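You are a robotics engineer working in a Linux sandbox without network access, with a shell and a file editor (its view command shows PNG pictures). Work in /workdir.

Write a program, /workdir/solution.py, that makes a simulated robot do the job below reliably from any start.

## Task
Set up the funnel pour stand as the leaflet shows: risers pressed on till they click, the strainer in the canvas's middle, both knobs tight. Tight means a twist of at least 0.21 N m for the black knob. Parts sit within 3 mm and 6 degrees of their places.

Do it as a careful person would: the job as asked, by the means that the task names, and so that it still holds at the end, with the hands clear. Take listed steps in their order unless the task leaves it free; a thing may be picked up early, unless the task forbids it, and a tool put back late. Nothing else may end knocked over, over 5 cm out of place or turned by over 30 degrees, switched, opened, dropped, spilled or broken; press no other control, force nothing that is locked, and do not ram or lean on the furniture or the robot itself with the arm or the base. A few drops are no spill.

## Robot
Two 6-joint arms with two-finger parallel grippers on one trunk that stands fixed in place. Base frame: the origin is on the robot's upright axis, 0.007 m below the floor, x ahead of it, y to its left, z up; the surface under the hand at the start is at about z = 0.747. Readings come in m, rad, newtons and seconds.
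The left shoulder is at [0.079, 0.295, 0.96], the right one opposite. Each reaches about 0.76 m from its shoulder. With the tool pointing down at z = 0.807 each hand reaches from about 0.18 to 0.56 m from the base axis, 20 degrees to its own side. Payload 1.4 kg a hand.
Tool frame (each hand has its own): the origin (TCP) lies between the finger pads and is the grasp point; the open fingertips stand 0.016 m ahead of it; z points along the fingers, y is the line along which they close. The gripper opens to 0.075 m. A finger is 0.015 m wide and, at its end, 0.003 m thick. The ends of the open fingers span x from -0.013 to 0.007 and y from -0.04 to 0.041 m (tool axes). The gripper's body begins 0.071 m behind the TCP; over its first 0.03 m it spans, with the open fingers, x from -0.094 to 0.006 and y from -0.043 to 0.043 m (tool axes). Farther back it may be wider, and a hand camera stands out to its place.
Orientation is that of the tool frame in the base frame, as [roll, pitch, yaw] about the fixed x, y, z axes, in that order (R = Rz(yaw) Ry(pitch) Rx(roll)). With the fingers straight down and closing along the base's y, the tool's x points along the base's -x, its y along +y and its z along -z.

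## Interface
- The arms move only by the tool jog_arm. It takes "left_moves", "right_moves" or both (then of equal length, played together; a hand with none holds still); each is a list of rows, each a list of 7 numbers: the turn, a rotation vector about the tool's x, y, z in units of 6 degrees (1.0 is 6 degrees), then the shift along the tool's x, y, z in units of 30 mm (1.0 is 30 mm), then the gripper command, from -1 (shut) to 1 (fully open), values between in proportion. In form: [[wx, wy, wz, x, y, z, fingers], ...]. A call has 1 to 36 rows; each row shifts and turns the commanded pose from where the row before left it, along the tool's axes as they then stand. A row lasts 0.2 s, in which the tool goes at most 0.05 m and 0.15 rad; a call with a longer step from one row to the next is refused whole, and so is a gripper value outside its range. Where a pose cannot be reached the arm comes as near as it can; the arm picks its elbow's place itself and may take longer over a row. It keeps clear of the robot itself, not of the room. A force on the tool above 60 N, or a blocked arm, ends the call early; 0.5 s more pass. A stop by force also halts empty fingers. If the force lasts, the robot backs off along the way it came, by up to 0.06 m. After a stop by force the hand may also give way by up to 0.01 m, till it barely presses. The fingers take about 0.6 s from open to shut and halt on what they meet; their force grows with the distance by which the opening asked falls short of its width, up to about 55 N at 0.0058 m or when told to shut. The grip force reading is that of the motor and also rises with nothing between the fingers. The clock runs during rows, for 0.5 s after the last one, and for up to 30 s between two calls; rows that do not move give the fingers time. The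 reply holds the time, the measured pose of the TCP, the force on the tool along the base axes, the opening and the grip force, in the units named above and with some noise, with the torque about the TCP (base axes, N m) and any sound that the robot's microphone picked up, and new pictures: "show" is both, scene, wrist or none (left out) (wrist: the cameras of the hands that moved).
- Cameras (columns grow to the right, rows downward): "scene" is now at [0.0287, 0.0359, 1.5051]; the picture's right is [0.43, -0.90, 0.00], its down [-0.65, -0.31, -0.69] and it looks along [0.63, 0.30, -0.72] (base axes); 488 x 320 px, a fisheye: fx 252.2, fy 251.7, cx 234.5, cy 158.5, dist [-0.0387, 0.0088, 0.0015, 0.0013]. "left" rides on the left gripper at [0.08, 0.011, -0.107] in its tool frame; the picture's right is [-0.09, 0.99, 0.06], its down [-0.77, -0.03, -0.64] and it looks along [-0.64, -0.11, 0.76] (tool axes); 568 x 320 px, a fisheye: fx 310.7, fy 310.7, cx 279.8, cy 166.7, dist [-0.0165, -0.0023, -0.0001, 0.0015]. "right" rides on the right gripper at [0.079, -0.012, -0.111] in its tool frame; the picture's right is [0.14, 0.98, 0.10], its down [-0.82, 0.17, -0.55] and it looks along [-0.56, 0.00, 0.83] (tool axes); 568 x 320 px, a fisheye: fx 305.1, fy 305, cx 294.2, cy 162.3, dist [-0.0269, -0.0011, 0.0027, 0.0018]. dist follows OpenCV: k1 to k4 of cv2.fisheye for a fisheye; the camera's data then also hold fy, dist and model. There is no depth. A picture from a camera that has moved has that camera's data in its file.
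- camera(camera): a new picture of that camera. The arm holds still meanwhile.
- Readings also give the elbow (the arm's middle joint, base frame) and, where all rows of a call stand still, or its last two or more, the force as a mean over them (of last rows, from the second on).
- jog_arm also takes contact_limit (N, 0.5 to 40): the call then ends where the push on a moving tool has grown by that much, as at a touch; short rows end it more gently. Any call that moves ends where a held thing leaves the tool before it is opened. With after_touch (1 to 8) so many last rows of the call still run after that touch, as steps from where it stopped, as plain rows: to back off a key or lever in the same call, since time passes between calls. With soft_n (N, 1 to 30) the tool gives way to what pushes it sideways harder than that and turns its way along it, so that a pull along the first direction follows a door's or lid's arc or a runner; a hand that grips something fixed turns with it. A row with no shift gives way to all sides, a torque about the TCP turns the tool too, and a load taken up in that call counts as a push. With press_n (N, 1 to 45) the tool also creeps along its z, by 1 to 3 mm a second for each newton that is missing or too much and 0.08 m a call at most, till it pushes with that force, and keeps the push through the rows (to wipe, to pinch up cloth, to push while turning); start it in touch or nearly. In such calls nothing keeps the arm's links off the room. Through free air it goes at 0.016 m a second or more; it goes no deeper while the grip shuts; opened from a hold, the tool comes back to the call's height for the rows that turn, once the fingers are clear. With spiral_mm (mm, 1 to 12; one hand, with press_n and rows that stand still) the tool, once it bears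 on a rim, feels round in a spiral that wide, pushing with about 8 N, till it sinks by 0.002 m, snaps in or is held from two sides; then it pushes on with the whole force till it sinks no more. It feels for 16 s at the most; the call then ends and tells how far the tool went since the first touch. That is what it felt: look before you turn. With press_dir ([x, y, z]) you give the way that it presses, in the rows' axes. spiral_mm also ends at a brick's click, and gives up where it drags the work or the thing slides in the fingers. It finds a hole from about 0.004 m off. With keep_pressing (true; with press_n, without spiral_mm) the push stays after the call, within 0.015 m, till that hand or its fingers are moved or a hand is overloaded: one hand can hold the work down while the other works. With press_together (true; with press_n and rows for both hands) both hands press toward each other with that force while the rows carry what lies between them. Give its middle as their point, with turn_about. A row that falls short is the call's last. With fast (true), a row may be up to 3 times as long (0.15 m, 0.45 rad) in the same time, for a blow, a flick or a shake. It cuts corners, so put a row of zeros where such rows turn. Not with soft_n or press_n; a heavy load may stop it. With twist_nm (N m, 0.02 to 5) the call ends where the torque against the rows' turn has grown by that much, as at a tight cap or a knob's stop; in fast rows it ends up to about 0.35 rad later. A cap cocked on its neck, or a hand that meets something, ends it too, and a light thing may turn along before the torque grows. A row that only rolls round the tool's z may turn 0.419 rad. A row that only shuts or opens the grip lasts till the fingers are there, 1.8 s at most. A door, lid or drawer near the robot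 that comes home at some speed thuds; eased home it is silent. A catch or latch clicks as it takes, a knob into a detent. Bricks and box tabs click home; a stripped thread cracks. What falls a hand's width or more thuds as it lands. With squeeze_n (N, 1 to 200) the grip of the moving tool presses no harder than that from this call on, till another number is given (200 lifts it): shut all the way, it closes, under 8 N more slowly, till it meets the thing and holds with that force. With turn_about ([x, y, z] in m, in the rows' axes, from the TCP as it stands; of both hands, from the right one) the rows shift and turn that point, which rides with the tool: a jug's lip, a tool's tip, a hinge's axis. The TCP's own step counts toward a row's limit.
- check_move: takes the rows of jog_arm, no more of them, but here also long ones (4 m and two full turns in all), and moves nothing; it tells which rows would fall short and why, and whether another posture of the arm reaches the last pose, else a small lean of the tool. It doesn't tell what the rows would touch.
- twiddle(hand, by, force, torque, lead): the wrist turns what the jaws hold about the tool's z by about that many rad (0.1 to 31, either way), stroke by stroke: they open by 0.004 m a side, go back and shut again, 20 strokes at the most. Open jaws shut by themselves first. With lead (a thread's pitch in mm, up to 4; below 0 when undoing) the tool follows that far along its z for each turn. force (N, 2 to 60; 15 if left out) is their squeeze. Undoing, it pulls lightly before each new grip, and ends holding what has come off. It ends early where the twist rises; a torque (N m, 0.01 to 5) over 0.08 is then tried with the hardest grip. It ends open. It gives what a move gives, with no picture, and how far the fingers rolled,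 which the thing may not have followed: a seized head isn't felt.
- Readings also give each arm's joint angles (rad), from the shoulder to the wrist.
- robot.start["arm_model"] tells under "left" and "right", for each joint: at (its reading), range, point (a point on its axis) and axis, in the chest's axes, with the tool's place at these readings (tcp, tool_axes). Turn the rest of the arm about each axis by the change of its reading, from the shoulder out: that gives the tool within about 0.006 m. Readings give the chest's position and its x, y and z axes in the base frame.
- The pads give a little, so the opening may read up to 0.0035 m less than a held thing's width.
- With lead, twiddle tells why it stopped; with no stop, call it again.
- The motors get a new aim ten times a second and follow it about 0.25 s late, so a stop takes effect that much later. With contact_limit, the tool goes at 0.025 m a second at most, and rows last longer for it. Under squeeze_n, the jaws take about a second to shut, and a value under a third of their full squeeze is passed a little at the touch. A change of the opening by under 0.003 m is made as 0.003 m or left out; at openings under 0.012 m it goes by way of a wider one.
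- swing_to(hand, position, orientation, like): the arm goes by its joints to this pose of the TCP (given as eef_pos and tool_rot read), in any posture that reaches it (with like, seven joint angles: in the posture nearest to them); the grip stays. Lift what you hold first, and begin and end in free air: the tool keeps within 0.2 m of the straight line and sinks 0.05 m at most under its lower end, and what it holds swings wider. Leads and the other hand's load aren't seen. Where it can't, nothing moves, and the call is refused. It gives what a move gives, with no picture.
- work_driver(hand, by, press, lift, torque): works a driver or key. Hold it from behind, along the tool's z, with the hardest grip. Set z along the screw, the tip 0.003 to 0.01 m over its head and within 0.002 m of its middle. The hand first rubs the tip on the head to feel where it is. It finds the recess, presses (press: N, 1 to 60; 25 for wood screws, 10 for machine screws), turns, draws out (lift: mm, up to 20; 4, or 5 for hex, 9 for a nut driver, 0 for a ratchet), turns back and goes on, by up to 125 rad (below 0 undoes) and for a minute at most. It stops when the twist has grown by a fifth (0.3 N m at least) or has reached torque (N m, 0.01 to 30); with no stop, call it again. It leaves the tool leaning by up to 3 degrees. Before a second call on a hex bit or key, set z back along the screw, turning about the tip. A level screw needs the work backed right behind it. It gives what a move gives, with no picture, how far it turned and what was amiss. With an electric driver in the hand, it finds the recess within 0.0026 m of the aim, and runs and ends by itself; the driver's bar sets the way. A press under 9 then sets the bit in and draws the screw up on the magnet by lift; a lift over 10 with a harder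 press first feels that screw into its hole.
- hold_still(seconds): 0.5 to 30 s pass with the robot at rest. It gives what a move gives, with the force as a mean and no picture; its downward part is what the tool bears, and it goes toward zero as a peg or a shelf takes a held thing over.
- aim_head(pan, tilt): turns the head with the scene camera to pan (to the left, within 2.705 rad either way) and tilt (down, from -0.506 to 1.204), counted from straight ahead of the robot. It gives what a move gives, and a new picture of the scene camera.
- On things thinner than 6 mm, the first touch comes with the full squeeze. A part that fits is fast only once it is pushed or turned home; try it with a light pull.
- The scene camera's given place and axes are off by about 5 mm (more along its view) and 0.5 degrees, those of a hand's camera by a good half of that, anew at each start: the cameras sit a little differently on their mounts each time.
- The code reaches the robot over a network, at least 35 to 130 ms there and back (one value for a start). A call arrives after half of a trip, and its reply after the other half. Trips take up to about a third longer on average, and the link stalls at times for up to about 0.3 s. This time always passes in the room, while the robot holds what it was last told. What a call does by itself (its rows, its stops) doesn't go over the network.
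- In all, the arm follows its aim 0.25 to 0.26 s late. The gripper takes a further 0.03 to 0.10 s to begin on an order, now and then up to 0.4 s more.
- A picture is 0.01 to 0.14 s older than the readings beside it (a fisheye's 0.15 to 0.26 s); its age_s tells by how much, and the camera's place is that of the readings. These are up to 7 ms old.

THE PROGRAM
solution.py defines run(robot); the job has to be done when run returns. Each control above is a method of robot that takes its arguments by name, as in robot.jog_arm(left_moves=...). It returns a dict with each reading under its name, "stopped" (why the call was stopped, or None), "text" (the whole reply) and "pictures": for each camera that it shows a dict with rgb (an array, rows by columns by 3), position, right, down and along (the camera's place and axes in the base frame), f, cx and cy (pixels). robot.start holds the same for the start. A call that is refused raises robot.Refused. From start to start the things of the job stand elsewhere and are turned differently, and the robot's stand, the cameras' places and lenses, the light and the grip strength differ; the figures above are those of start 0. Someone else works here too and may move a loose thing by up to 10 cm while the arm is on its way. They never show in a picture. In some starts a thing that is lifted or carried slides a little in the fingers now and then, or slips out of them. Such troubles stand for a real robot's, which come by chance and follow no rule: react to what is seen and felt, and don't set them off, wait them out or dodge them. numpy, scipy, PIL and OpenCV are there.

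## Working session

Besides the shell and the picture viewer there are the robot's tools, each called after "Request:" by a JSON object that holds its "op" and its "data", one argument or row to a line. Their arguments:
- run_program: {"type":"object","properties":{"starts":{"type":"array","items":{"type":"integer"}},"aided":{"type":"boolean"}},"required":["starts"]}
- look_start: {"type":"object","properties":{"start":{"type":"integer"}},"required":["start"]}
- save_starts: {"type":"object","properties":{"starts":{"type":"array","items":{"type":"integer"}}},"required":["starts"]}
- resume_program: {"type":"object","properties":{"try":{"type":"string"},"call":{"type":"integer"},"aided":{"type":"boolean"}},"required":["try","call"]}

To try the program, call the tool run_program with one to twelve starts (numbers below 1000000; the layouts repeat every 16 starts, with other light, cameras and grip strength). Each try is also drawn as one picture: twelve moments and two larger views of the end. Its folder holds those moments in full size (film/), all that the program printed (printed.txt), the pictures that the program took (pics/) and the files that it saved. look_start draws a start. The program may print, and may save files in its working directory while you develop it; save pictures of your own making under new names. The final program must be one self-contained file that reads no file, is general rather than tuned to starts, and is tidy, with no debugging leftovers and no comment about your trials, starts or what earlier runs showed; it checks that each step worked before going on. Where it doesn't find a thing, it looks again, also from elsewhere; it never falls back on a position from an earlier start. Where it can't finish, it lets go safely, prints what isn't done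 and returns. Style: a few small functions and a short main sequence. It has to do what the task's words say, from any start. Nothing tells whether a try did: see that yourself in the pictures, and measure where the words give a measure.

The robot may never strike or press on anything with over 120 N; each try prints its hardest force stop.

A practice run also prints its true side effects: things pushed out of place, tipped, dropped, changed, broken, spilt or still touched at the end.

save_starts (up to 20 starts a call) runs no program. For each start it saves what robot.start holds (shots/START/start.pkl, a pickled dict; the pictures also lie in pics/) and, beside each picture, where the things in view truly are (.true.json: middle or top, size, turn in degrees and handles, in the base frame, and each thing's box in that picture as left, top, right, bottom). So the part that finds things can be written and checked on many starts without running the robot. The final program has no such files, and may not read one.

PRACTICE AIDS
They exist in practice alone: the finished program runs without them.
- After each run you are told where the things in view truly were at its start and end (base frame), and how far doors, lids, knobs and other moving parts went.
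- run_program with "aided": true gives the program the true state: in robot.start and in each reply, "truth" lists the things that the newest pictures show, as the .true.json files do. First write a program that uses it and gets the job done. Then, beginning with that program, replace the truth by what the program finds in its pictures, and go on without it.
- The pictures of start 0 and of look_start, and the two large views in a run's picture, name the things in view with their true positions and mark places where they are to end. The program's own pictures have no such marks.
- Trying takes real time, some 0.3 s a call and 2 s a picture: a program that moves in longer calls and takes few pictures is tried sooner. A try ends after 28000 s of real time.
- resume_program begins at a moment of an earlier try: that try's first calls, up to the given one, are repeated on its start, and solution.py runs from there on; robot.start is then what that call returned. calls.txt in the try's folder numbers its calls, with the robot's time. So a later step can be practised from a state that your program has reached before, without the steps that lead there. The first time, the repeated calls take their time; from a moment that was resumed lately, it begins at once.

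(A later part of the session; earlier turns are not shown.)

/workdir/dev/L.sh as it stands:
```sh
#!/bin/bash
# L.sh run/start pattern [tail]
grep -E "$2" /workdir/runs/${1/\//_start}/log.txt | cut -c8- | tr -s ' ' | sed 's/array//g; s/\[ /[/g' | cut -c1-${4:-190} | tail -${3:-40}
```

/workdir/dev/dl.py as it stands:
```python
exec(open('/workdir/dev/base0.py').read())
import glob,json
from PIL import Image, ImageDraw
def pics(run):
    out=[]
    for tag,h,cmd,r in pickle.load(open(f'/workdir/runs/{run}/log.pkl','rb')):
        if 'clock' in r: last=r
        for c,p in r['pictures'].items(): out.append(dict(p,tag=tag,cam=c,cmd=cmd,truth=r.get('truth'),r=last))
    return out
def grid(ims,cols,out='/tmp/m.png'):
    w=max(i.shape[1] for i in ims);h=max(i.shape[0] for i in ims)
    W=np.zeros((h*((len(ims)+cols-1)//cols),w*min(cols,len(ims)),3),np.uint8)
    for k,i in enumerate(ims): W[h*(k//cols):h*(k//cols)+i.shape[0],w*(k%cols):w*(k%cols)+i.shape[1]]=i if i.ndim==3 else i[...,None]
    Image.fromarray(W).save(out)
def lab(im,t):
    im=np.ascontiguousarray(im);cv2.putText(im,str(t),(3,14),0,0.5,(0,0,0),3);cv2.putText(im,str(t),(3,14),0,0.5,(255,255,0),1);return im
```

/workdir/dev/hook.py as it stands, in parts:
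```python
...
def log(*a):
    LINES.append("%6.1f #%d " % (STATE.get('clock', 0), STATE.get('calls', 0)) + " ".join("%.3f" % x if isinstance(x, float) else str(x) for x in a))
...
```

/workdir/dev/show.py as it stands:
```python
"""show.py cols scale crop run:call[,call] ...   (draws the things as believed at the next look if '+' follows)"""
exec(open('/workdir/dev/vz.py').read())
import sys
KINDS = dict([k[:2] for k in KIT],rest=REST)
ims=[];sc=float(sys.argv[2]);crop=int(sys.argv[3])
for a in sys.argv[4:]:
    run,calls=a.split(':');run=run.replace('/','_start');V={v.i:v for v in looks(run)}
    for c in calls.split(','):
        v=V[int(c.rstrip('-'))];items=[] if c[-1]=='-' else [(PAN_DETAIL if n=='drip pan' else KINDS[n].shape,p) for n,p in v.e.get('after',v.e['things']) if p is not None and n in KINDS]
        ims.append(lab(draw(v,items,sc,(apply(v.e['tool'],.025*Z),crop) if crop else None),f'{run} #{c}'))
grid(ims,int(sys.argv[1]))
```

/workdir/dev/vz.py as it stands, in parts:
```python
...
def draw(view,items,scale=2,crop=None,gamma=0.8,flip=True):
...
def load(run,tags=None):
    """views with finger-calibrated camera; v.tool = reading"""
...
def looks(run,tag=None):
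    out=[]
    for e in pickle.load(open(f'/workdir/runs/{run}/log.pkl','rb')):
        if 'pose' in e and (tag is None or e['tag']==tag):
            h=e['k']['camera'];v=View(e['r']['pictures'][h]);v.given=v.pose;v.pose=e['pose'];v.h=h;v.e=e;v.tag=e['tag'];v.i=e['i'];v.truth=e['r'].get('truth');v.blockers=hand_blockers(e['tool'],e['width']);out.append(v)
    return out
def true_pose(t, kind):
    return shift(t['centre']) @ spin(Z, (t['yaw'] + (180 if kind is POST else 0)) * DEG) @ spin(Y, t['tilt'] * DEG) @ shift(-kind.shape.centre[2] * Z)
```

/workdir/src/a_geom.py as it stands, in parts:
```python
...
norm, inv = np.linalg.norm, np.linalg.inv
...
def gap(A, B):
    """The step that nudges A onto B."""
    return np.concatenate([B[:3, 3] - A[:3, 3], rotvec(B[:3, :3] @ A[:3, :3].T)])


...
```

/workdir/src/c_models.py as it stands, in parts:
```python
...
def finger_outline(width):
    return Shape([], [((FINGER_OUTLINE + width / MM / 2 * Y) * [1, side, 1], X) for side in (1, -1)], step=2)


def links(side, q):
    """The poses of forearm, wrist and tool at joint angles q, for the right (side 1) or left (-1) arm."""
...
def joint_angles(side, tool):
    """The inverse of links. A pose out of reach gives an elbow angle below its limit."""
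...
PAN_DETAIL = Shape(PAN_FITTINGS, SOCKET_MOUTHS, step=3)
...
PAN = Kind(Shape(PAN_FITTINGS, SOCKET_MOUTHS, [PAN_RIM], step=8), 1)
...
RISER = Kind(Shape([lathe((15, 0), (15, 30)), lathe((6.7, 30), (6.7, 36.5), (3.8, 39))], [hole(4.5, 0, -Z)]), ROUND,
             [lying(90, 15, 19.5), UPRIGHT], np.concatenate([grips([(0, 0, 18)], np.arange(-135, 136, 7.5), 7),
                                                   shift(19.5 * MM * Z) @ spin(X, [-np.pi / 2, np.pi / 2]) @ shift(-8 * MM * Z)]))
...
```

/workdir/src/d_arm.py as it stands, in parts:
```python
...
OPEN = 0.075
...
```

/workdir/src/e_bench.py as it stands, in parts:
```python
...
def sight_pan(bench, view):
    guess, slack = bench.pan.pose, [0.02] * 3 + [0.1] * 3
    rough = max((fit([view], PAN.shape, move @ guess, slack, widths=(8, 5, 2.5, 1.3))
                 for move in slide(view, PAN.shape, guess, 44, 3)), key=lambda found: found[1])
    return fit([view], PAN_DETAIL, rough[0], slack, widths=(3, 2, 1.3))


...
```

```bash
cd /workdir && dev/L.sh 020/2 "." 60 200
```

```text
#17 sight left 0.565 [5.54 13.26 -4.44 11.21 38.64 43.45]
#19 sight left 0.588 [-2.65 -0.81 1.59 7.73 30.87 8.51]
#21 sight left 0.555 [-1.35 1.5 -1.01 2.48 6.67 4.34]
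#23 sight left 0.516 [-0.85 0.29 -1.13 -0.3 5.96 -3.7 ]
#25 sight left 0.561 [-0.01 -0.74 0.78 -0.61 2.03 -1.72]
#25 calibrated [0.1 -0.05 0.45 0.55 0.28 0.42 -0.65 -0.67 0.18 -0.81 -1.2 -0.2 -0.37 -0.44 0.73 -0.37 0.87 0.07 0.84 1.11 0.25 -0.02] 0.468 [0.59 0.04 0.75]
#28 survey drip pan 0.538 [0.59 0.04 0.76] [0. -0. 1.]
#28 SNAP calibrated
#30 locate riser 0.020 0.610 (([26.85, 1.31, -0.85, -5.44, -0.5 , -3069.48]), ([-1. , -0.07, 0. ]))
#30 plan riser take [0.1 inf] put [12.51 0.03] total 20.183 spot 19 arm 0 grip 38 0.099 [-0. -0. -1.] [-0. 0. -1.] [0.48 -0.16 0.77]
#32 refit riser 0.612 [-0.53 2.94 -2.92 0.33 0.41 15.57]
#35 refit riser 0.611 [-0.16 -1.08 1.8 -0.17 2.05 2.32]
#38 at grasp [-2.42 1.03 -3.4 3.51 9.97 6.54]
#40 gripped 0.039 0.038
#42 hold 0.613 [0.71 -19.11 5.82] [-69.84 -68.65 -69.09]
#44 touch [-1.65 0.75 9.85 0.6 4.86 0.27] [-11.64 21.71 21.58 -19.25 -10.74 19.53]
#45 touch [-2.03 -0.43 6.64 -0.8 7.47 -3.81] [-11.41 24.34 19.25 -24.46 10.98 -12.59]
#46 touch [-1.55 -0.54 2.65 -1.51 10.33 -0.88] [-10.66 18.45 25.38 -32.91 13.37 -12.74]
#47 touch [-1.32 -0.63 -1.43 1.61 2.25 0.78] [7.95 21.78 14.34 -16.3 15.71 -11.02]
#48 touch [-1.23 -0.86 -3.66 -3.13 3.79 1.5 ] [8.04 26.7 -15.86 -20.83 14.2 10.6 ]
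#49 touch [1.96 0.31 -3.98 1.56 -11.93 2.73] [7.73 36.08 -21.69 -12.72 -11.91 13.07]
#50 touch [1.31 0.34 -5.7 1.71 -3.33 2.74] [8.01 36.76 -17.05 7.37 -11.51 16.08]
#51 touch [1.01 0.23 -5.63 0.8 -3.89 2.75] [7.91 42.16 15.83 -13.32 -12.17 18.73]
#52 touch [0.91 0.25 -5.73 0.78 -3.89 2.79] [7.69 47.7 17.69 -16.84 -12.85 21.31]
#57 locate riser 0.020 0.634 (([-11.16, -21.29, 2.3 , -0.58, 4.94, -39.62]), ([-0.85, 0.53, 0. ]))
#57 plan riser take [0.06 1.87] put [12.51 0.03] total 15.681 spot 0 arm 1 grip 23 2.399 [0.67 -0.42 -0.61] [0.45 0.42 -0.79] [0.55 0.08 0.78]
#60 refit riser 0.496 [7.45 -2.98 5.86 -0.27 -0.19 62.11]
#63 refit riser 0.431 [2.39 0.27 -0.64 5.15 9.16 -9.94]
#66 at grasp [0.97 -1.47 1.84 -4.36 -0.53 0.28]
#68 gripped 0.030 0.029
#70 hold 0.594 [-6.47 0.44 15.52] [-169.09 -0.33 -59.99]
#70 anchor 0.634 [-1.75 0.46 -0.37 -3.96 -1.28 -1.24] line [-0.69 -3.04 42.33 -22.88 37.08 1.21] TRUE [40.5 42.4 53.5] tilt 3 yaw 65
#73 hold 0.693 [-5.49 0.41 13.38] [-168.41 -0.5 -61.05]
#73 anchor 0.621 [0.17 -0.68 0.17 1.5 -0.3 1.53] line [-1.38 1.28 22.37 -2.35 16.61 -5.31] TRUE [44.5 42.6 31.5] tilt 2 yaw 65
#76 hold 0.694 [-5.31 0.34 12.84] [-168.06 -0.61 -61.45]
#76 anchor 0.625 [-0.27 0.74 -0.62 3.62 0.33 -0.22] line [1.47 -0.74 24.83 -0.06 1.6 -2.34] TRUE [42.6 40.5 33.5] tilt 2 yaw 65
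#79 touch [0.96 -0.97 25.96 14.05 -13.07 -3.96] [-14.78 59.58 36.64 -23.16 -41.5 25.77]
#80 touch [1.46 -0.39 25.84 15.36 -14.5 -4.06] [-17.48 57.86 35.35 -18.97 -43.24 27.81]
#80 felt 0.026 TRUE [42.6 40.5 35.5] tilt 3 yaw 65
#82 touch [2.12 -1.02 26.94 9.74 -13.03 -4.82] [-8.75 1.84 18.52 21.99 -37.82 15.67]
#83 touch [1.73 -0.97 26.73 9.74 -10.36 -3.61] [-10.64 -0.5 26.53 20.94 -36.29 20.26]
#83 felt 0.027 TRUE [42.6 40.5 35.5] tilt 3 yaw 65
#85 touch [-0.86 0.64 26. 19.56 8.64 -5.59] [5.21 2.55 22.6 -35.97 -31.39 15.39]
#86 touch [-0.93 1.02 26.36 16.85 6.2 -6.67] [-8.14 8.12 22.37 -37.89 -30.68 23.97]
#86 felt 0.026 TRUE [44.5 43.6 34.5] tilt 3 yaw 65
#88 touch [-1.27 0.06 25.65 16.81 7.35 -8.54] [-9.89 27.14 14.73 -24.76 -29.89 20.76]
#89 touch [-1.2 0.3 25.56 16.77 7.35 -8.65] [-12.29 31.67 15.17 -37.84 -29.79 30.14]
#89 felt 0.026 TRUE [43.5 42.5 34.5] tilt 3 yaw 65
#91 touch [-2.85 -0.07 23.94 13.14 21.89 -9.22] [-9.71 29.55 17.78 -49.12 13.77 17.22]
#92 touch [-2.36 0.66 24.04 13.85 19.89 -8.04] [-11.05 36.62 21.25 -51.83 16.73 25.57]
#92 felt 0.024 TRUE [44.5 44.6 32.5] tilt 3 yaw 65
#94 push 6 [-0.14 -1.77 21.27 5.76 19.65 -18.79]
#95 push 12 [-0.77 -3.44 16.19 -17.5 43.81 -25.86]
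#96 push 20 [-1.84 -3.52 5.79 -68. 95.89 -27.28]
#97 push 28 [-5.37 -3.43 -4.94 -81.47 130.53 -28.51]
#98 push 36 [-7.45 -3.7 -12.66 -116.75 172.18 -30.62]
#99 > jog_arm stops so far: 1 | stopped in row 4 (left hand): the arm was blocked (hand on something outside); the commanded pose is now the measured one
#100 > swing_to stops so far: 1
#100 line 1065, in run / line 1096, in main / line 1022, in press_riser / line 661, in push / line 594, in jog <run_path>.Trouble: stopped in row 4 (left hand): the arm was blocked (hand on something 
#100 cpu 27.830
```

```bash
cd /workdir && dev/L.sh 020/3 "#(6[3-9]|7[0-7]|16[3-9]|17[0-9]) " 50 190; python3 dev/show.py 2 1.5 0 020/3:64,70 020/2:76,60
```

```text
#64 hold 0.609 [-0.8 -0.03 23.66] [-155.63 -89.85 -0.06]
#64 anchor 0.347 [14.05 -4.45 2.25 -16.33 0.52 -30.25] line [-13.64 6.77 39.71 10.79 1.93 36.32] TRUE [36.7 19.6 50.5] tilt 0 yaw 65
#67 hold 0.567 [-0.62 -0.11 23.43] [-155.45 -89.75 -0.34]
#67 anchor 0.354 [4.93 -1.85 -1.48 5.37 1.27 -3.91] line [-5.09 1.65 22.23 -11.58 0.92 4.73] TRUE [41.5 28.7 29.5] tilt 1 yaw 63
#70 hold 0.573 [-0.61 -0.13 23.31] [-155.42 -89.74 -0.91]
#70 anchor 0.627 [4.71 1.18 1.34 2.36 8.17 2.55] line [-9.23 -1.55 9.49 -17.8 -4.13 2.7 ] TRUE [44.5 31.8 18.5] tilt 1 yaw 63
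#73 touch [-0.24 -0.09 9.32 3.26 0.54 0.93] [8.58 71.84 -46.12 25.63 14.97 12.57]
#74 touch [-0.06 -1.04 9.4 0.54 3.01 -4.43] [11.02 63.89 -28.77 12.71 17.11 10.6 ]
#74 felt 0.009 TRUE [40.5 31.7 18.5] tilt 1 yaw 63
#76 touch [2.21 -1.02 9.81 -2.62 -9.72 -5.28] [8.81 35.37 -32.26 17.66 -16.6 -12.5 ]
#77 touch [1.14 -0.48 9.76 0.64 -6.92 1.34] [9.64 51.62 -52.41 27.62 -19.95 -10.34]
#77 felt 0.010 TRUE [40.4 33.7 18.5] tilt 1 yaw 63
#163 hold 0.535 [-1.19 -0.18 21.51] [-45.03 -168.17 2.67]
#163 anchor 0.607 [-22.57 7.13 -1.88 -0.6 -8.85 28.81] line [23.17 -8.88 40.77 14.51 5.8 -43.86] TRUE [-33.1 64.4 49.5] tilt 1 yaw 108
#166 hold 0.531 [-0.94 -0.22 21.07] [-45.07 -168.36 2.67]
#166 anchor 0.626 [-1.27 0.01 -0.42 1.12 -4.49 -2.93] line [1.49 0.88 21.82 2. 0.42 9.92] TRUE [-42.7 42.3 30.5] tilt 1 yaw 111
#169 hold 0.502 [-0.85 -0.2 20.9 ] [-45.09 -168.5 2.51]
#169 anchor 0.622 [0.39 -0.29 -0.05 1.15 -0.21 4.26] line [-0.72 1.01 14.34 -3.38 -0.93 -6.04] TRUE [-42.7 41.3 22.5] tilt 1 yaw 110
#172 touch [1.48 -0.97 10.12 -0.21 -6.13 3.11] [12.02 25.27 17.42 -10.25 16.11 -13.31]
#173 touch [1.47 -0.95 10.02 0.25 -5.09 0.6 ] [-8.43 28.05 25.09 -16.28 -11.39 -15.17]
#174 touch [1.44 -1.02 9.92 0.28 -5.12 0.43] [-10.04 30.86 32.76 -22.32 -13.83 -17.05]
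#174 felt 0.010 TRUE [-40.8 43.3 18.5] tilt 1 yaw 111
#176 touch [1.5 -1.16 9.97 0.08 -4.44 -2.38] [-8.75 5.68 22.99 -16.78 -10.8 9.76]
#177 touch [1.6 -1.12 9.94 0.07 -4.61 -2.58] [-10.38 7.27 33.22 -24.33 -12.63 10.84]
#177 felt 0.010 TRUE [-40.8 43.3 18.5] tilt 1 yaw 111
#179 touch [1.53 -1.28 10.07 -0.52 -4.39 -2.93] [-8.78 25.53 23.19 -16.39 1.37 1.35]
```

View /tmp/m.png

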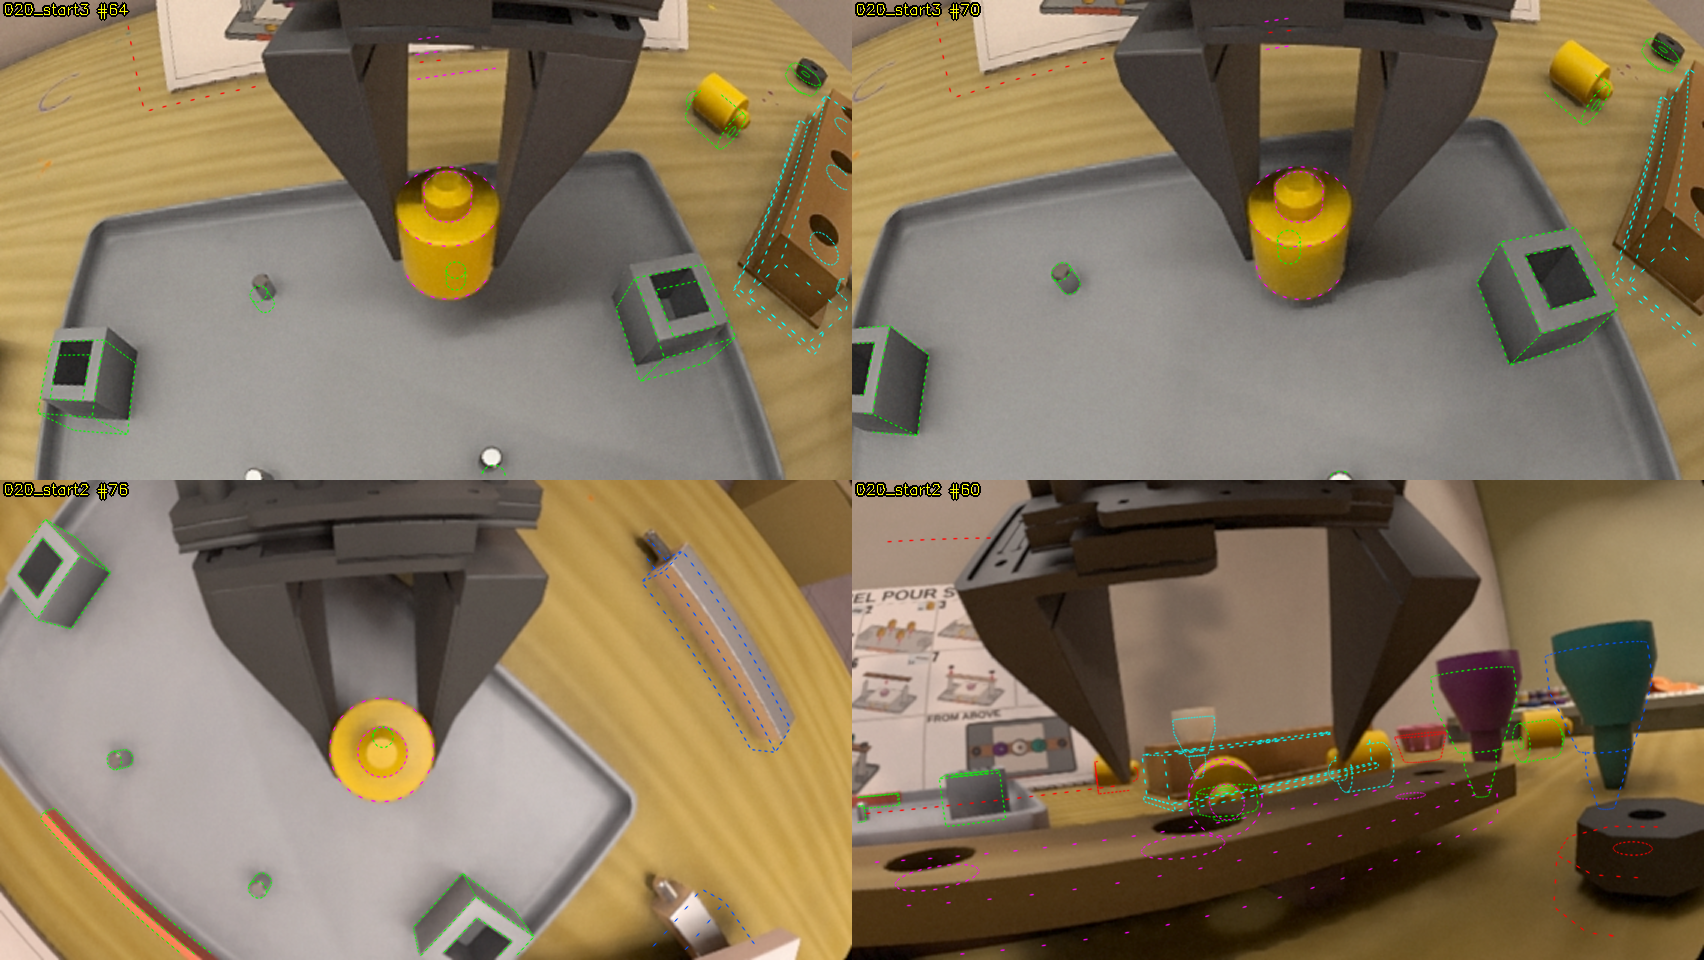

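```bash
cd /workdir && dev/L.sh 020/3 "sight|calibrated|anchor" 50 150; dev/L.sh 020/2 "survey" 20 100; cat runs/020_start3/printed.txt | head
```

```text
#6 sight right 0.620 [-24.92 -16.57 -4.57 -52.03 93.41 -26.11]
#8 sight right 0.627 [19.18 -7.58 1.36 -3.57 -21.29 -18.75]
#10 sight right 0.584 [7.89 -9.97 19.28 41.98 -64.43 0.36]
#12 sight right 0.554 [2.55 -3.72 -1.36 2.27 -21.82 -5.17]
#14 sight right 0.578 [3.63 -1.33 0.71 12.62 -25.39 2.55]
#17 sight left 0.564 [-10.93 5.2 -6.51 32.63 -22.78 -6. ]
#19 sight left 0.539 [-1.51 -6.19 1.94 2.12 -60.15 -2.08]
#21 sight left 0.572 [-2.04 0.66 -2.12 2.32 12.27 -8.23]
#24 sight left 0.559 [-0.61 0.36 -1.29 -4.41 20.31 -1.69]
#26 sight left 0.519 [-0.81 0.9 0.35 5.99 1.51 2.56]
#26 calibrated [-1.27 0.07 -0.17 -1.63 0.69 0.59 0.59 2.08 0.25 1.3 2.47 -0.22 0.23 1.08 -0.18 0.33 -0.38 0.89 0.32 -1.36 0.15 -0.08] 1.975 [0.41 0.06
#29 SNAP calibrated
#64 anchor 0.347 [14.05 -4.45 2.25 -16.33 0.52 -30.25] line [-13.64 6.77 39.71 10.79 1.93 36.32] TRUE [36.7 19.6 50.5] tilt 0 yaw 65
#67 anchor 0.354 [4.93 -1.85 -1.48 5.37 1.27 -3.91] line [-5.09 1.65 22.23 -11.58 0.92 4.73] TRUE [41.5 28.7 29.5] tilt 1 yaw 63
#70 anchor 0.627 [4.71 1.18 1.34 2.36 8.17 2.55] line [-9.23 -1.55 9.49 -17.8 -4.13 2.7 ] TRUE [44.5 31.8 18.5] tilt 1 yaw 63
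#163 anchor 0.607 [-22.57 7.13 -1.88 -0.6 -8.85 28.81] line [23.17 -8.88 40.77 14.51 5.8 -43.86] TRUE [-33.1 64.4 49.5] tilt 1 yaw 108
#166 anchor 0.626 [-1.27 0.01 -0.42 1.12 -4.49 -2.93] line [1.49 0.88 21.82 2. 0.42 9.92] TRUE [-42.7 42.3 30.5] tilt 1 yaw 111
#169 anchor 0.622 [0.39 -0.29 -0.05 1.15 -0.21 4.26] line [-0.72 1.01 14.34 -3.38 -0.93 -6.04] TRUE [-42.7 41.3 22.5] tilt 1 yaw 110
#254 anchor 0.599 [-3.4 -2.96 4.14 -3.34 5.81 -5.1 ] line [3.47 5.49 39.03 -3.34 -16.98 4.56] TRUE [38.7 -39.3 50.5] tilt 2 yaw 95
#257 anchor 0.598 [-0.02 0.66 -1.46 -1.99 0.79 1.12] line [-2.6 -4.44 21.01 -9.27 2.41 2.16] TRUE [47.8 -45.2 31.5] tilt 0 yaw 95
#260 anchor 0.602 [-1.32 -0.35 -1.51 -4.81 1.92 4.02] line [-0.41 -0.84 13.28 0.84 3.93 -1.79] TRUE [45.8 -44.2 21.5] tilt 0 yaw 95
#312 anchor 0.624 [0.3 2.48 0.39 -1.36 8.59 3.19] line [-7.46 -0.01 39.75 4.42 17.92 13.43] TRUE [-41.1 -50.7 48.5] tilt 1 yaw -43
#315 anchor 0.616 [0.75 -0.02 0.66 0.53 0.14 -2.06] line [-4.65 -2.03 16.12 -13.8 11.1 -0.01] TRUE [-40.2 -46.7 25.5] tilt 1 yaw -44
#318 anchor 0.616 [1. 0.38 0.4 0.94 -1.03 -1.24] line [-2.8 -4.49 9.68 -12.73 7.6 4.52] TRUE [-37.2 -44.7 18.5] tilt 0 yaw -44
#4 survey leaflet 0.384 [0.84 -0.03 0.87] [0. 0. 1.]
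#4 survey drip pan 0.541 [0.59 0.04 0.76] [-0. -0. 1.]
#4 survey canvas 0.555 [0.6 0.32 0.78] [-0. -0. 1.]
#4 survey bridge 0.508 [0.42 -0.07 0.76] [-0. -0. 1.]
#4 survey funnel stand 0.447 [0.59 -0.31 0.76] [-0. 0. 1.]
#4 survey strainer 0.524 [0.54 -0.45 0.75] [-0. 0. 1.]
#4 survey purple funnel 0.403 [0.41 -0.3 0.77] [0. 0. 1.]
#4 survey teal funnel 0.410 [0.34 -0.28 0.77] [-0. 0. 1.]
#4 survey riser 0.474 [0.51 -0.38 0.76] [1. -0.01 -0. ]
#4 survey riser 0.469 [0.51 -0.31 0.76] [0.58 0.81 -0. ]
#4 survey riser 0.382 [0.71 -0.22 0.76] [-0.27 -0.96 0. ]
#4 survey riser 0.377 [0.41 -0.43 0.76] [-0.71 -0.7 -0. ]
#4 survey post 0.506 [0.4 0.2 0.75] [-0.16 -0.99 -0. ]
#4 survey post 0.304 [0.2 -0.3 0.75] [-0.03 -1. -0. ]
#4 survey white funnel 0.381 [0.73 -0.32 0.77] [-0. -0. 1.]
#4 survey knob 0.492 [0.33 -0.18 0.75] [-0. 0. 1.]
#4 survey knob 0.444 [0.52 -0.21 0.75] [-0. -0. 1.]
#28 survey drip pan 0.538 [0.59 0.04 0.76] [0. -0. 1.]
```

```bash
cd /workdir && cat > dev/moved.py <<'E'
import pickle,sys,numpy as np
np.set_printoptions(precision=3,suppress=True)
L=pickle.load(open('/workdir/runs/%s/log.pkl'%sys.argv[1].replace('/','_start'),'rb'));last={}
for e in L:
    if not e['r'].get('pictures'): continue
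    for t in e['r'].get('truth') or []:
        k=t.get('id',t['name']);c=np.array(t['centre'])
        if k in last and (np.linalg.norm(c-last[k][0])>.003) and len(sys.argv)>2 and any(a in t['name'] for a in sys.argv[2:]): print(last[k][2],'->',e['i'],k,last[k][0],c,last[k][1],t['yaw'])
        last[k]=(c,t['yaw'],e['i'])
if len(sys.argv)==2: print(L[3]['r']['truth'][:3]); print([ (e['i'],len(e['r'].get('truth') or [])) for e in L[:30]])
E
python3 dev/moved.py 020/3; python3 dev/moved.py 020/3 pan canvas funnel; python3 dev/moved.py 020/2 pan canvas funnel bridge;  python3 dev/moved.py 019/1 pan canvas funnel bridge; head -12 runs/020_start3/calls.txt | cut -c1-150
```

```text
[{'name': 'drip pan', 'centre': [0.42, 0.065, 0.758], 'size': [0.31, 0.19, 0.034], 'yaw': -91.0, 'tilt': 0, 'foot_top_z': [0.741, 0.775]}, {'name': 'primed canvas', 'centre': [0.39, 0.366, 0.786], 'size': [0.15, 0.15, 0.017], 'yaw': 74.0, 'tilt': 0, 'foot_top_z': [0.777, 0.794]}, {'name': 'pink strainer', 'centre': [0.333, -0.188, 0.753], 'size': [0.052, 0.051, 0.025], 'yaw': 27.0, 'tilt': 0, 'foot_top_z': [0.741, 0.765]}]
[(1, 16), (2, 16), (3, 16), (4, 16), (5, 16), (6, 16), (7, 16), (8, 16), (9, 16), (10, 16), (11, 16), (12, 16), (13, 16), (14, 16), (15, 16), (16, 16), (17, 16), (18, 16), (19, 16), (20, 16), (21, 16), (22, 16), (23, 16), (24, 16), (25, 16), (26, 16), (27, 16), (28, 16), (29, 16), (30, 16)]
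202 -> 209 teal funnel [ 0.287 -0.41   0.774] [ 0.286 -0.394  0.756] -154.0 -166.0
25 -> 27 primed canvas [0.595 0.316 0.794] [0.61  0.32  0.794] 83.0 38.0
1 3.6 s jog_arm
2 8.0 s jog_arm
3 9.4 s aim_head
4 11.1 s aim_head
5 33.5 s jog_arm
6 33.5 s camera
7 40.9 s jog_arm
8 41.0 s camera
9 48.3 s jog_arm
10 48.4 s camera
11 56.2 s jog_arm
12 56.3 s cameraTraceback (most recent call last):
  File "/workdir/dev/moved.py", line 9, in <module>
    last[k]=(c,t['yaw'],e['i'])
               ~^^^^^^^
KeyError: 'yaw'
```

```bash
cd /workdir && sed -i "s/t\['yaw'\]/t.get('yaw')/g" dev/moved.py; python3 dev/moved.py 019/1 pan canvas funnel bridge; python3 dev/show.py 3 1 0 020/3:6,8,10,12,14 019/1:17; python3 - <<'E'
exec(open('/workdir/dev/vz.py').read())
np.set_printoptions(precision=3,suppress=True,linewidth=200)
for v in looks('020_start3')[:10]: print(v.i,v.h,v.e['q'],(v.e['aim']-v.e['q'])*1000,v.e['r']['pictures'][v.h].get('age_s'))
E
```

```text
21 -> 23 drip pan [ 0.449 -0.011  0.755] [0.51  0.022 0.755] -84.0 -85.0
6 right [0.512 0.975 0.834 1.324 1.065 1.558] [ 11.968  32.225 -24.391   5.087 -26.659  14.947] 0.231
8 right [ 1.052  1.038  0.757  1.374  2.08  -1.56 ] [ 13.105  -1.307   2.761  -8.37   23.835 -12.944] 0.243
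10 right [ 0.52   0.306  2.344 -0.19   1.057  1.554] [-12.831 -27.389  14.672 -19.75  -25.131  17.395] 0.218
12 right [ 1.05   0.308  2.32  -0.177  2.087 -1.563] [ 13.179  18.578   0.927 -20.759  21.707  -8.908] 0.233
14 right [ 0.787  0.51   1.596  0.772  1.578 -0.009] [-12.976  27.763 -29.513  22.744 -17.103  13.577] 0.218
17 left [0.281 0.711 1.336 1.236 1.076 1.295] [ 11.786  19.773 -13.924  -9.999 -21.517  11.867] 0.182
19 left [ 0.92   0.663  1.422  1.145  2.072 -1.407] [ 15.708 -31.881  10.49   -9.103  25.929 -13.508] 0.194
21 left [ 0.828 -0.057  2.79  -0.372  1.95  -1.755] [-11.319 -17.912  17.407 -24.921 -15.815 -12.079] 0.211
24 left [ 0.29   0.008  2.751 -0.302  1.068  1.594] [ -9.717  16.431 -11.264 -29.098 -18.023  10.988] 0.188
26 left [0.61  0.201 2.044 0.645 1.585 0.096] [ 16.36   16.612 -16.748  11.568  19.564 -12.337] 0.186
```

View /tmp/m.png

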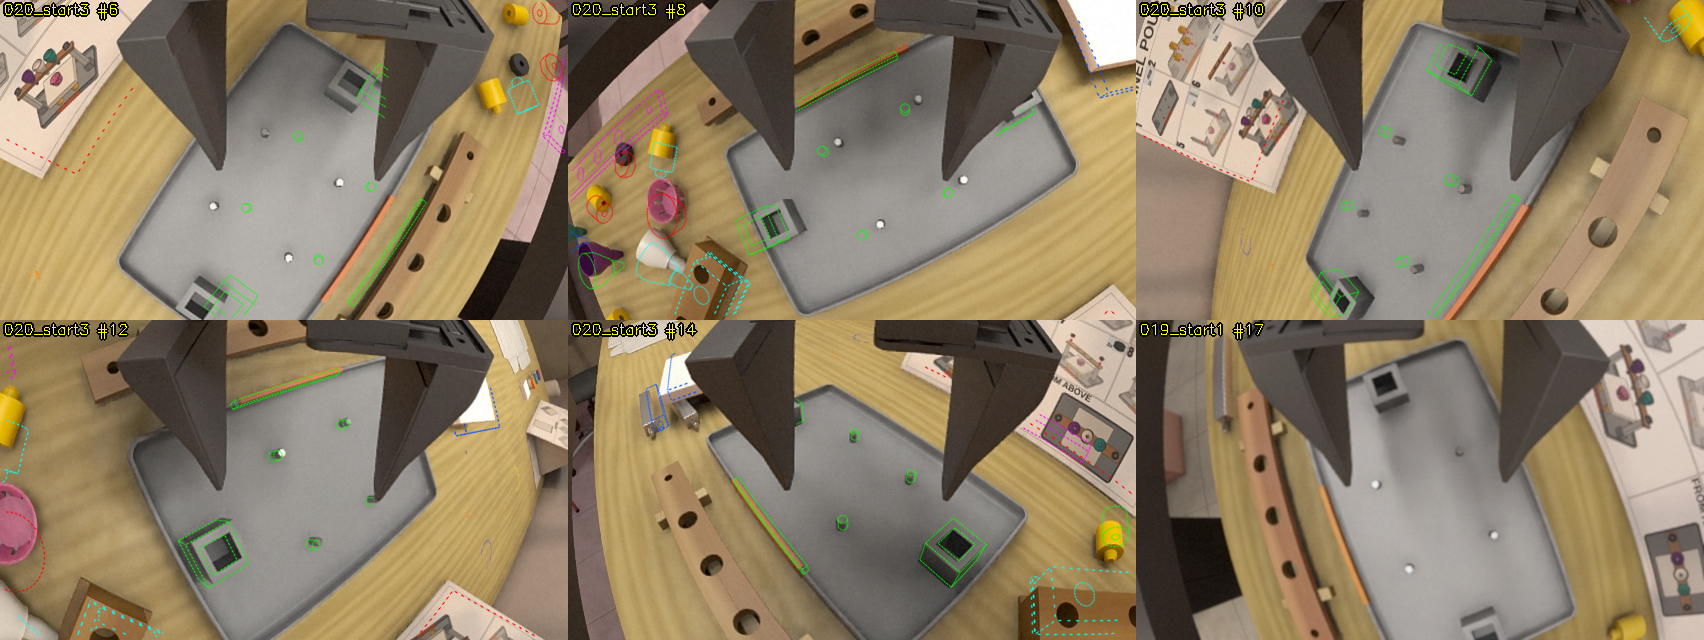

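```bash
cd /workdir && cat > /tmp/c.py <<'E'
exec(open('/workdir/dev/vz.py').read())
np.set_printoptions(precision=2,suppress=True,linewidth=200)
class B: pass
ims=[]
for v in looks('020_start3')[:5]:
    b=B();b.pan=B();b.pan.pose=dict(v.e['things'])['drip pan']
    pose,score,info=sight_pan(b,v)
    print(v.i,score,np.sqrt(np.diag(inv(info)))*1000, gap(inv(v.e['tool'])@v.pose, inv(links(1,v.e['q'])[2])@v.given)*1000, v.e['tool'][2,3])
    ims.append(draw(v,[(PAN_DETAIL,pose)],1.5))
V=looks('020_start3')[:5];g=inv(links(1,V[0].e['q'])[2])@V[0].given
for v in V: v.pose=V[-1].e['mount'];v.blockers=[]
ims.append(draw(V[4],[(finger_outline(OPEN),np.eye(4))],1.5))
grid(ims,2)
E
python3 /tmp/c.py
```

```text
6 0.6202083891736667 [0.16 0.26 0.53 9.75 8.44 2.06] [ 1.42  0.28  1.15  1.73  4.06 -0.9 ] 0.9105246618956667
8 0.6268156152551313 [ 0.28  0.31  0.9  11.05  9.37  2.25] [-4.7   2.93 -1.31  6.23  5.51 -4.84] 0.8973298078182798
10 0.5836252704229297 [0.44 0.2  0.46 4.26 9.49 2.89] [-4.14  4.81 -0.69 -1.87  0.74  0.65] 0.849356737327664
12 0.5537797871510287 [ 0.23  0.49  0.81  8.07 10.52  2.91] [-4.45  3.45 -0.03  5.38 -0.2  -5.21] 0.8584417648563941
14 0.5779859392975918 [0.42 0.36 0.7  5.72 9.72 3.5 ] [-3.35  3.23  0.46  2.2   1.67  3.72] 0.8683076283947095
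```

View /tmp/m.png

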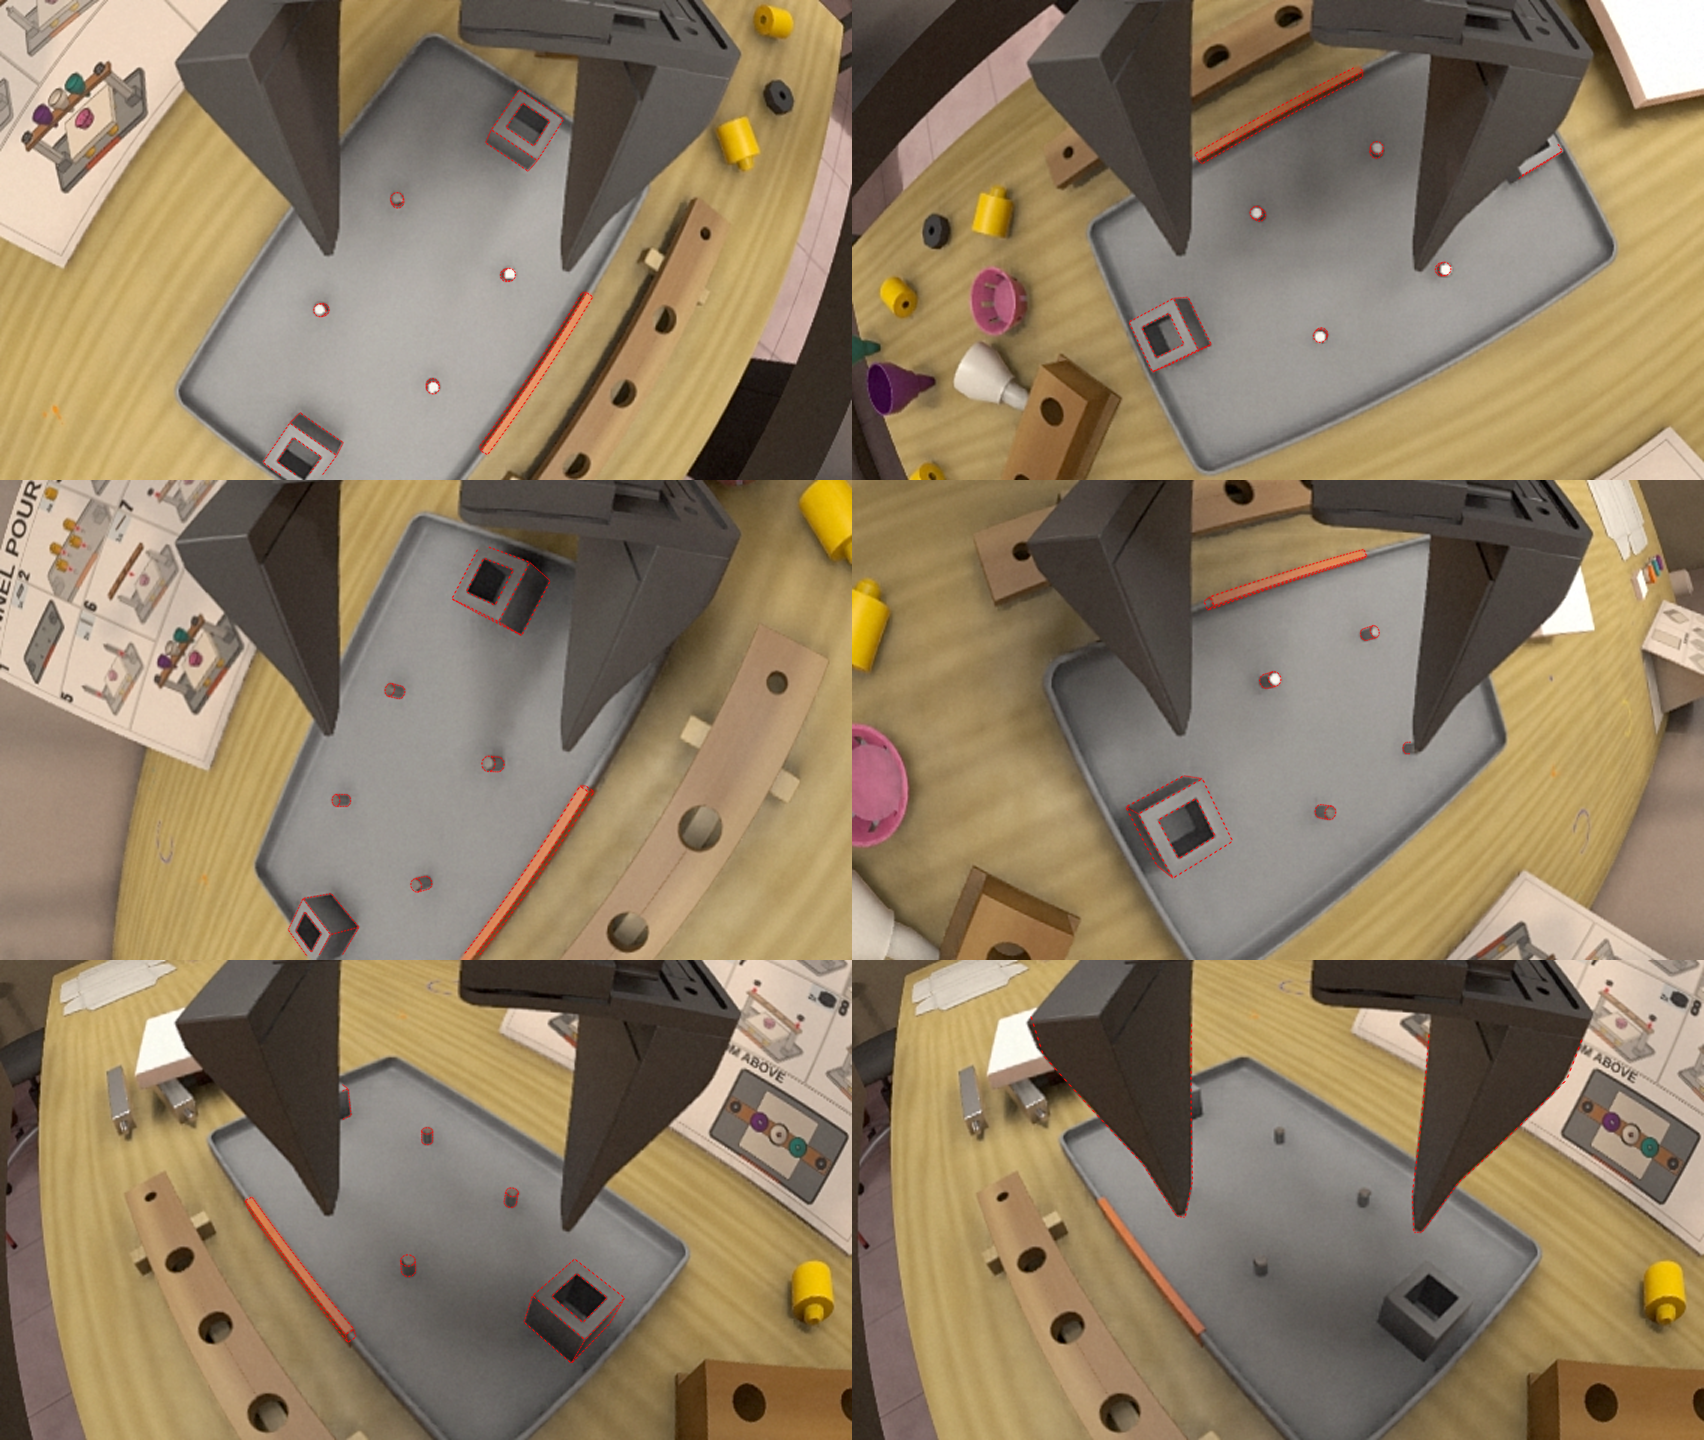

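```bash
cd /workdir && cat > /tmp/c.py <<'E'
exec(open('/workdir/dev/vz.py').read())
import sys
np.set_printoptions(precision=1,suppress=True,linewidth=200)
class B: pass
for run in sys.argv[1:]:
  VV=looks(run)[:10]
  for h,side in (('right',1),('left',-1)):
    V=[v for v in VV if v.h==h];M=V[-1].e['mount'];print(run,h)
    for v in V:
        b=B();b.pan=B();b.pan.pose=dict(v.e['things'])['drip pan']
        pose,score,info=sight_pan(b,v);seen=inv(v.pose)@pose
        P=true_pose([t for t in v.truth if t['name']=='drip pan'][0],PAN)
        tool=P@inv(seen)@inv(M)
        print(v.i,'%.2f'%score,(joint_angles(side,tool)-v.e['q'])*1000)
E
python3 /tmp/c.py 020_start3 019_start3
```

```text
020_start3 right
6 0.62 [   0.6   71.2 -117.9  144.5    4.    20.6]
8 0.63 [-31.9  36.7 -50.4  77.1  24.9   8.1]
10 0.58 [-39.7  62.2 -68.1 112.2 -19.5  -1.5]
12 0.55 [-55.7  39.6 -19.3  44.1 -18.8 -17.6]
14 0.58 [-35.6  54.7 -70.2 110.2   6.6   4.6]
020_start3 left
17 0.56 [ 11.3 -35.3  45.2 -43.7  33.8  40. ]
19 0.54 [ 43.1   2.6  14.6 -11.6  68.4  78.6]
21 0.57 [ 26.  -22.1  -1.5  22.1  45.5  43. ]
24 0.56 [  8.8 -24.8  12.8  -4.5  29.9  36.2]
26 0.52 [ 18.3 -16.7  13.4 -11.4  37.6  44.4]
019_start3 rightTraceback (most recent call last):
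  File "/tmp/c.py", line 10, in <module>
    b=B();b.pan=B();b.pan.pose=dict(v.e['things'])['drip pan']
                               ~~~~~~~~~~~~~~~~~~~^^^^^^^^^^^^
KeyError: 'drip pan'
```

```bash
cd /workdir && for r in runs/01[3-9]* runs/02*; do echo $r $(grep -h "calibrated \[" $r/log.txt | sed 's/.*\] \([0-9.]*\) \[.*/\1/' | cut -c1-100); done; dev/L.sh 019/3 "sight|calibrated" 50 150
```

```text
runs/013_start11 0.738
runs/013_start3 1.670
runs/013_start4 1.103
runs/013_start5 0.797
runs/013_start6 0.808
runs/013_start9 0.819
runs/014_start3
runs/015_start3
runs/016_start0
runs/017_start0
runs/017_start16
runs/018_start2
runs/019_start1 0.591
runs/019_start13 0.628
runs/019_start3 1.920
runs/020_start1 0.602
runs/020_start2 0.468
runs/020_start3 1.975
runs/020_start7 0.519
#6 sight right 0.617 [-27.73 -12.51 -4.74 -60.22 96.83 -18.18]
#8 sight right 0.633 [18.52 -6.85 -0.44 -0.82 -18.29 -17.15]
#10 sight right 0.587 [6.95 -9.8 18.94 50.29 -51.83 7.24]
#13 sight right 0.580 [3.14 -3.96 1.71 17.84 -21.1 -1.24]
#15 sight right 0.587 [2.21 0.61 -1.85 12.97 -0.23 -2.02]
#18 sight left 0.571 [-7. 6.27 -6.99 31.55 -19.25 1.68]
#20 sight left 0.534 [-0.45 -4.53 2.49 9.78 -51.5 0.17]
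#22 sight left 0.575 [-1.89 0.77 -1.3 1.51 5.15 -6.3 ]
#25 sight left 0.560 [-0.95 0.67 -0.76 -2.99 20.99 -2.18]
#27 sight left 0.525 [-1.66 1.01 0.1 3.09 5.65 0.8 ]
#27 calibrated [-1.03 -0.06 -0.31 -1.64 1.03 1.17 0.15 2.09 0.28 1.24 2.6 0.01 0.51 0.43 -0.32 0.54 -0.44 0.91 0.31 -1.22 0.07 -0.09] 1.920 [0.41 0.06
#27 SNAP calibratedgrep: runs/014_start3/log.txt: No such file or directory
```

```bash
cd /workdir && cat > dev/caldata.py <<'E'
exec(open('/workdir/dev/vz.py').read())
class B: pass
f='/workdir/dev/cal.pkl';D=pickle.load(open(f,'rb')) if os.path.exists(f) else {}
for run in sorted(os.listdir('runs')):
  if run in D or not os.path.exists(f'runs/{run}/log.txt') or 'calibrated [' not in open(f'runs/{run}/log.txt').read(): continue
  txt=open(f'runs/{run}/log.txt').read().split('\n');good={int(l.split('#')[1].split()[0]):l.split()[2] for l in txt if ' sight ' in l or ' anchor ' in l}
  VV=[v for v in looks(run) if v.i in good and v.truth];D[run]={}
  for h,side in (('right',1),('left',-1)):
    V=[v for v in VV if v.h==h];M=V[-1].e['mount'];out=[]
    for v in V:
        tt=[t for t in v.truth if t['name']=='drip pan']
        if not tt: continue
        P=true_pose(tt[0],PAN)
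        b=B();b.pan=B();b.pan.pose=dict(v.e['things']).get('drip pan',dict(v.e['things']).get('pan',P))
        if v.e.get('held'): v.others=[(RISER.shape,v.e['tool']@v.e['hold'])]
        pose,score,info=sight_pan(b,v);seen=inv(v.pose)@pose
        if score>.48: out.append(dict(i=v.i,q=v.e['q'],aim=v.e['aim'],seen=seen,info=info,P=P,M=M,kind=good[v.i]))
    D[run][side]=out
  print(run,[len(x) for x in D[run].values()],flush=True)
pickle.dump(D,open(f,'wb'))
E
python3 dev/caldata.py
```

```text
Traceback (most recent call last):
  File "/workdir/dev/caldata.py", line 17, in <module>
    if score>.48: out.append(dict(i=v.i,q=v.e['q'],aim=v.e['aim'],seen=seen,info=info,P=P,M=M,kind=good[v.i]))
                                                       ~~~^^^^^^^
KeyError: 'aim'
```

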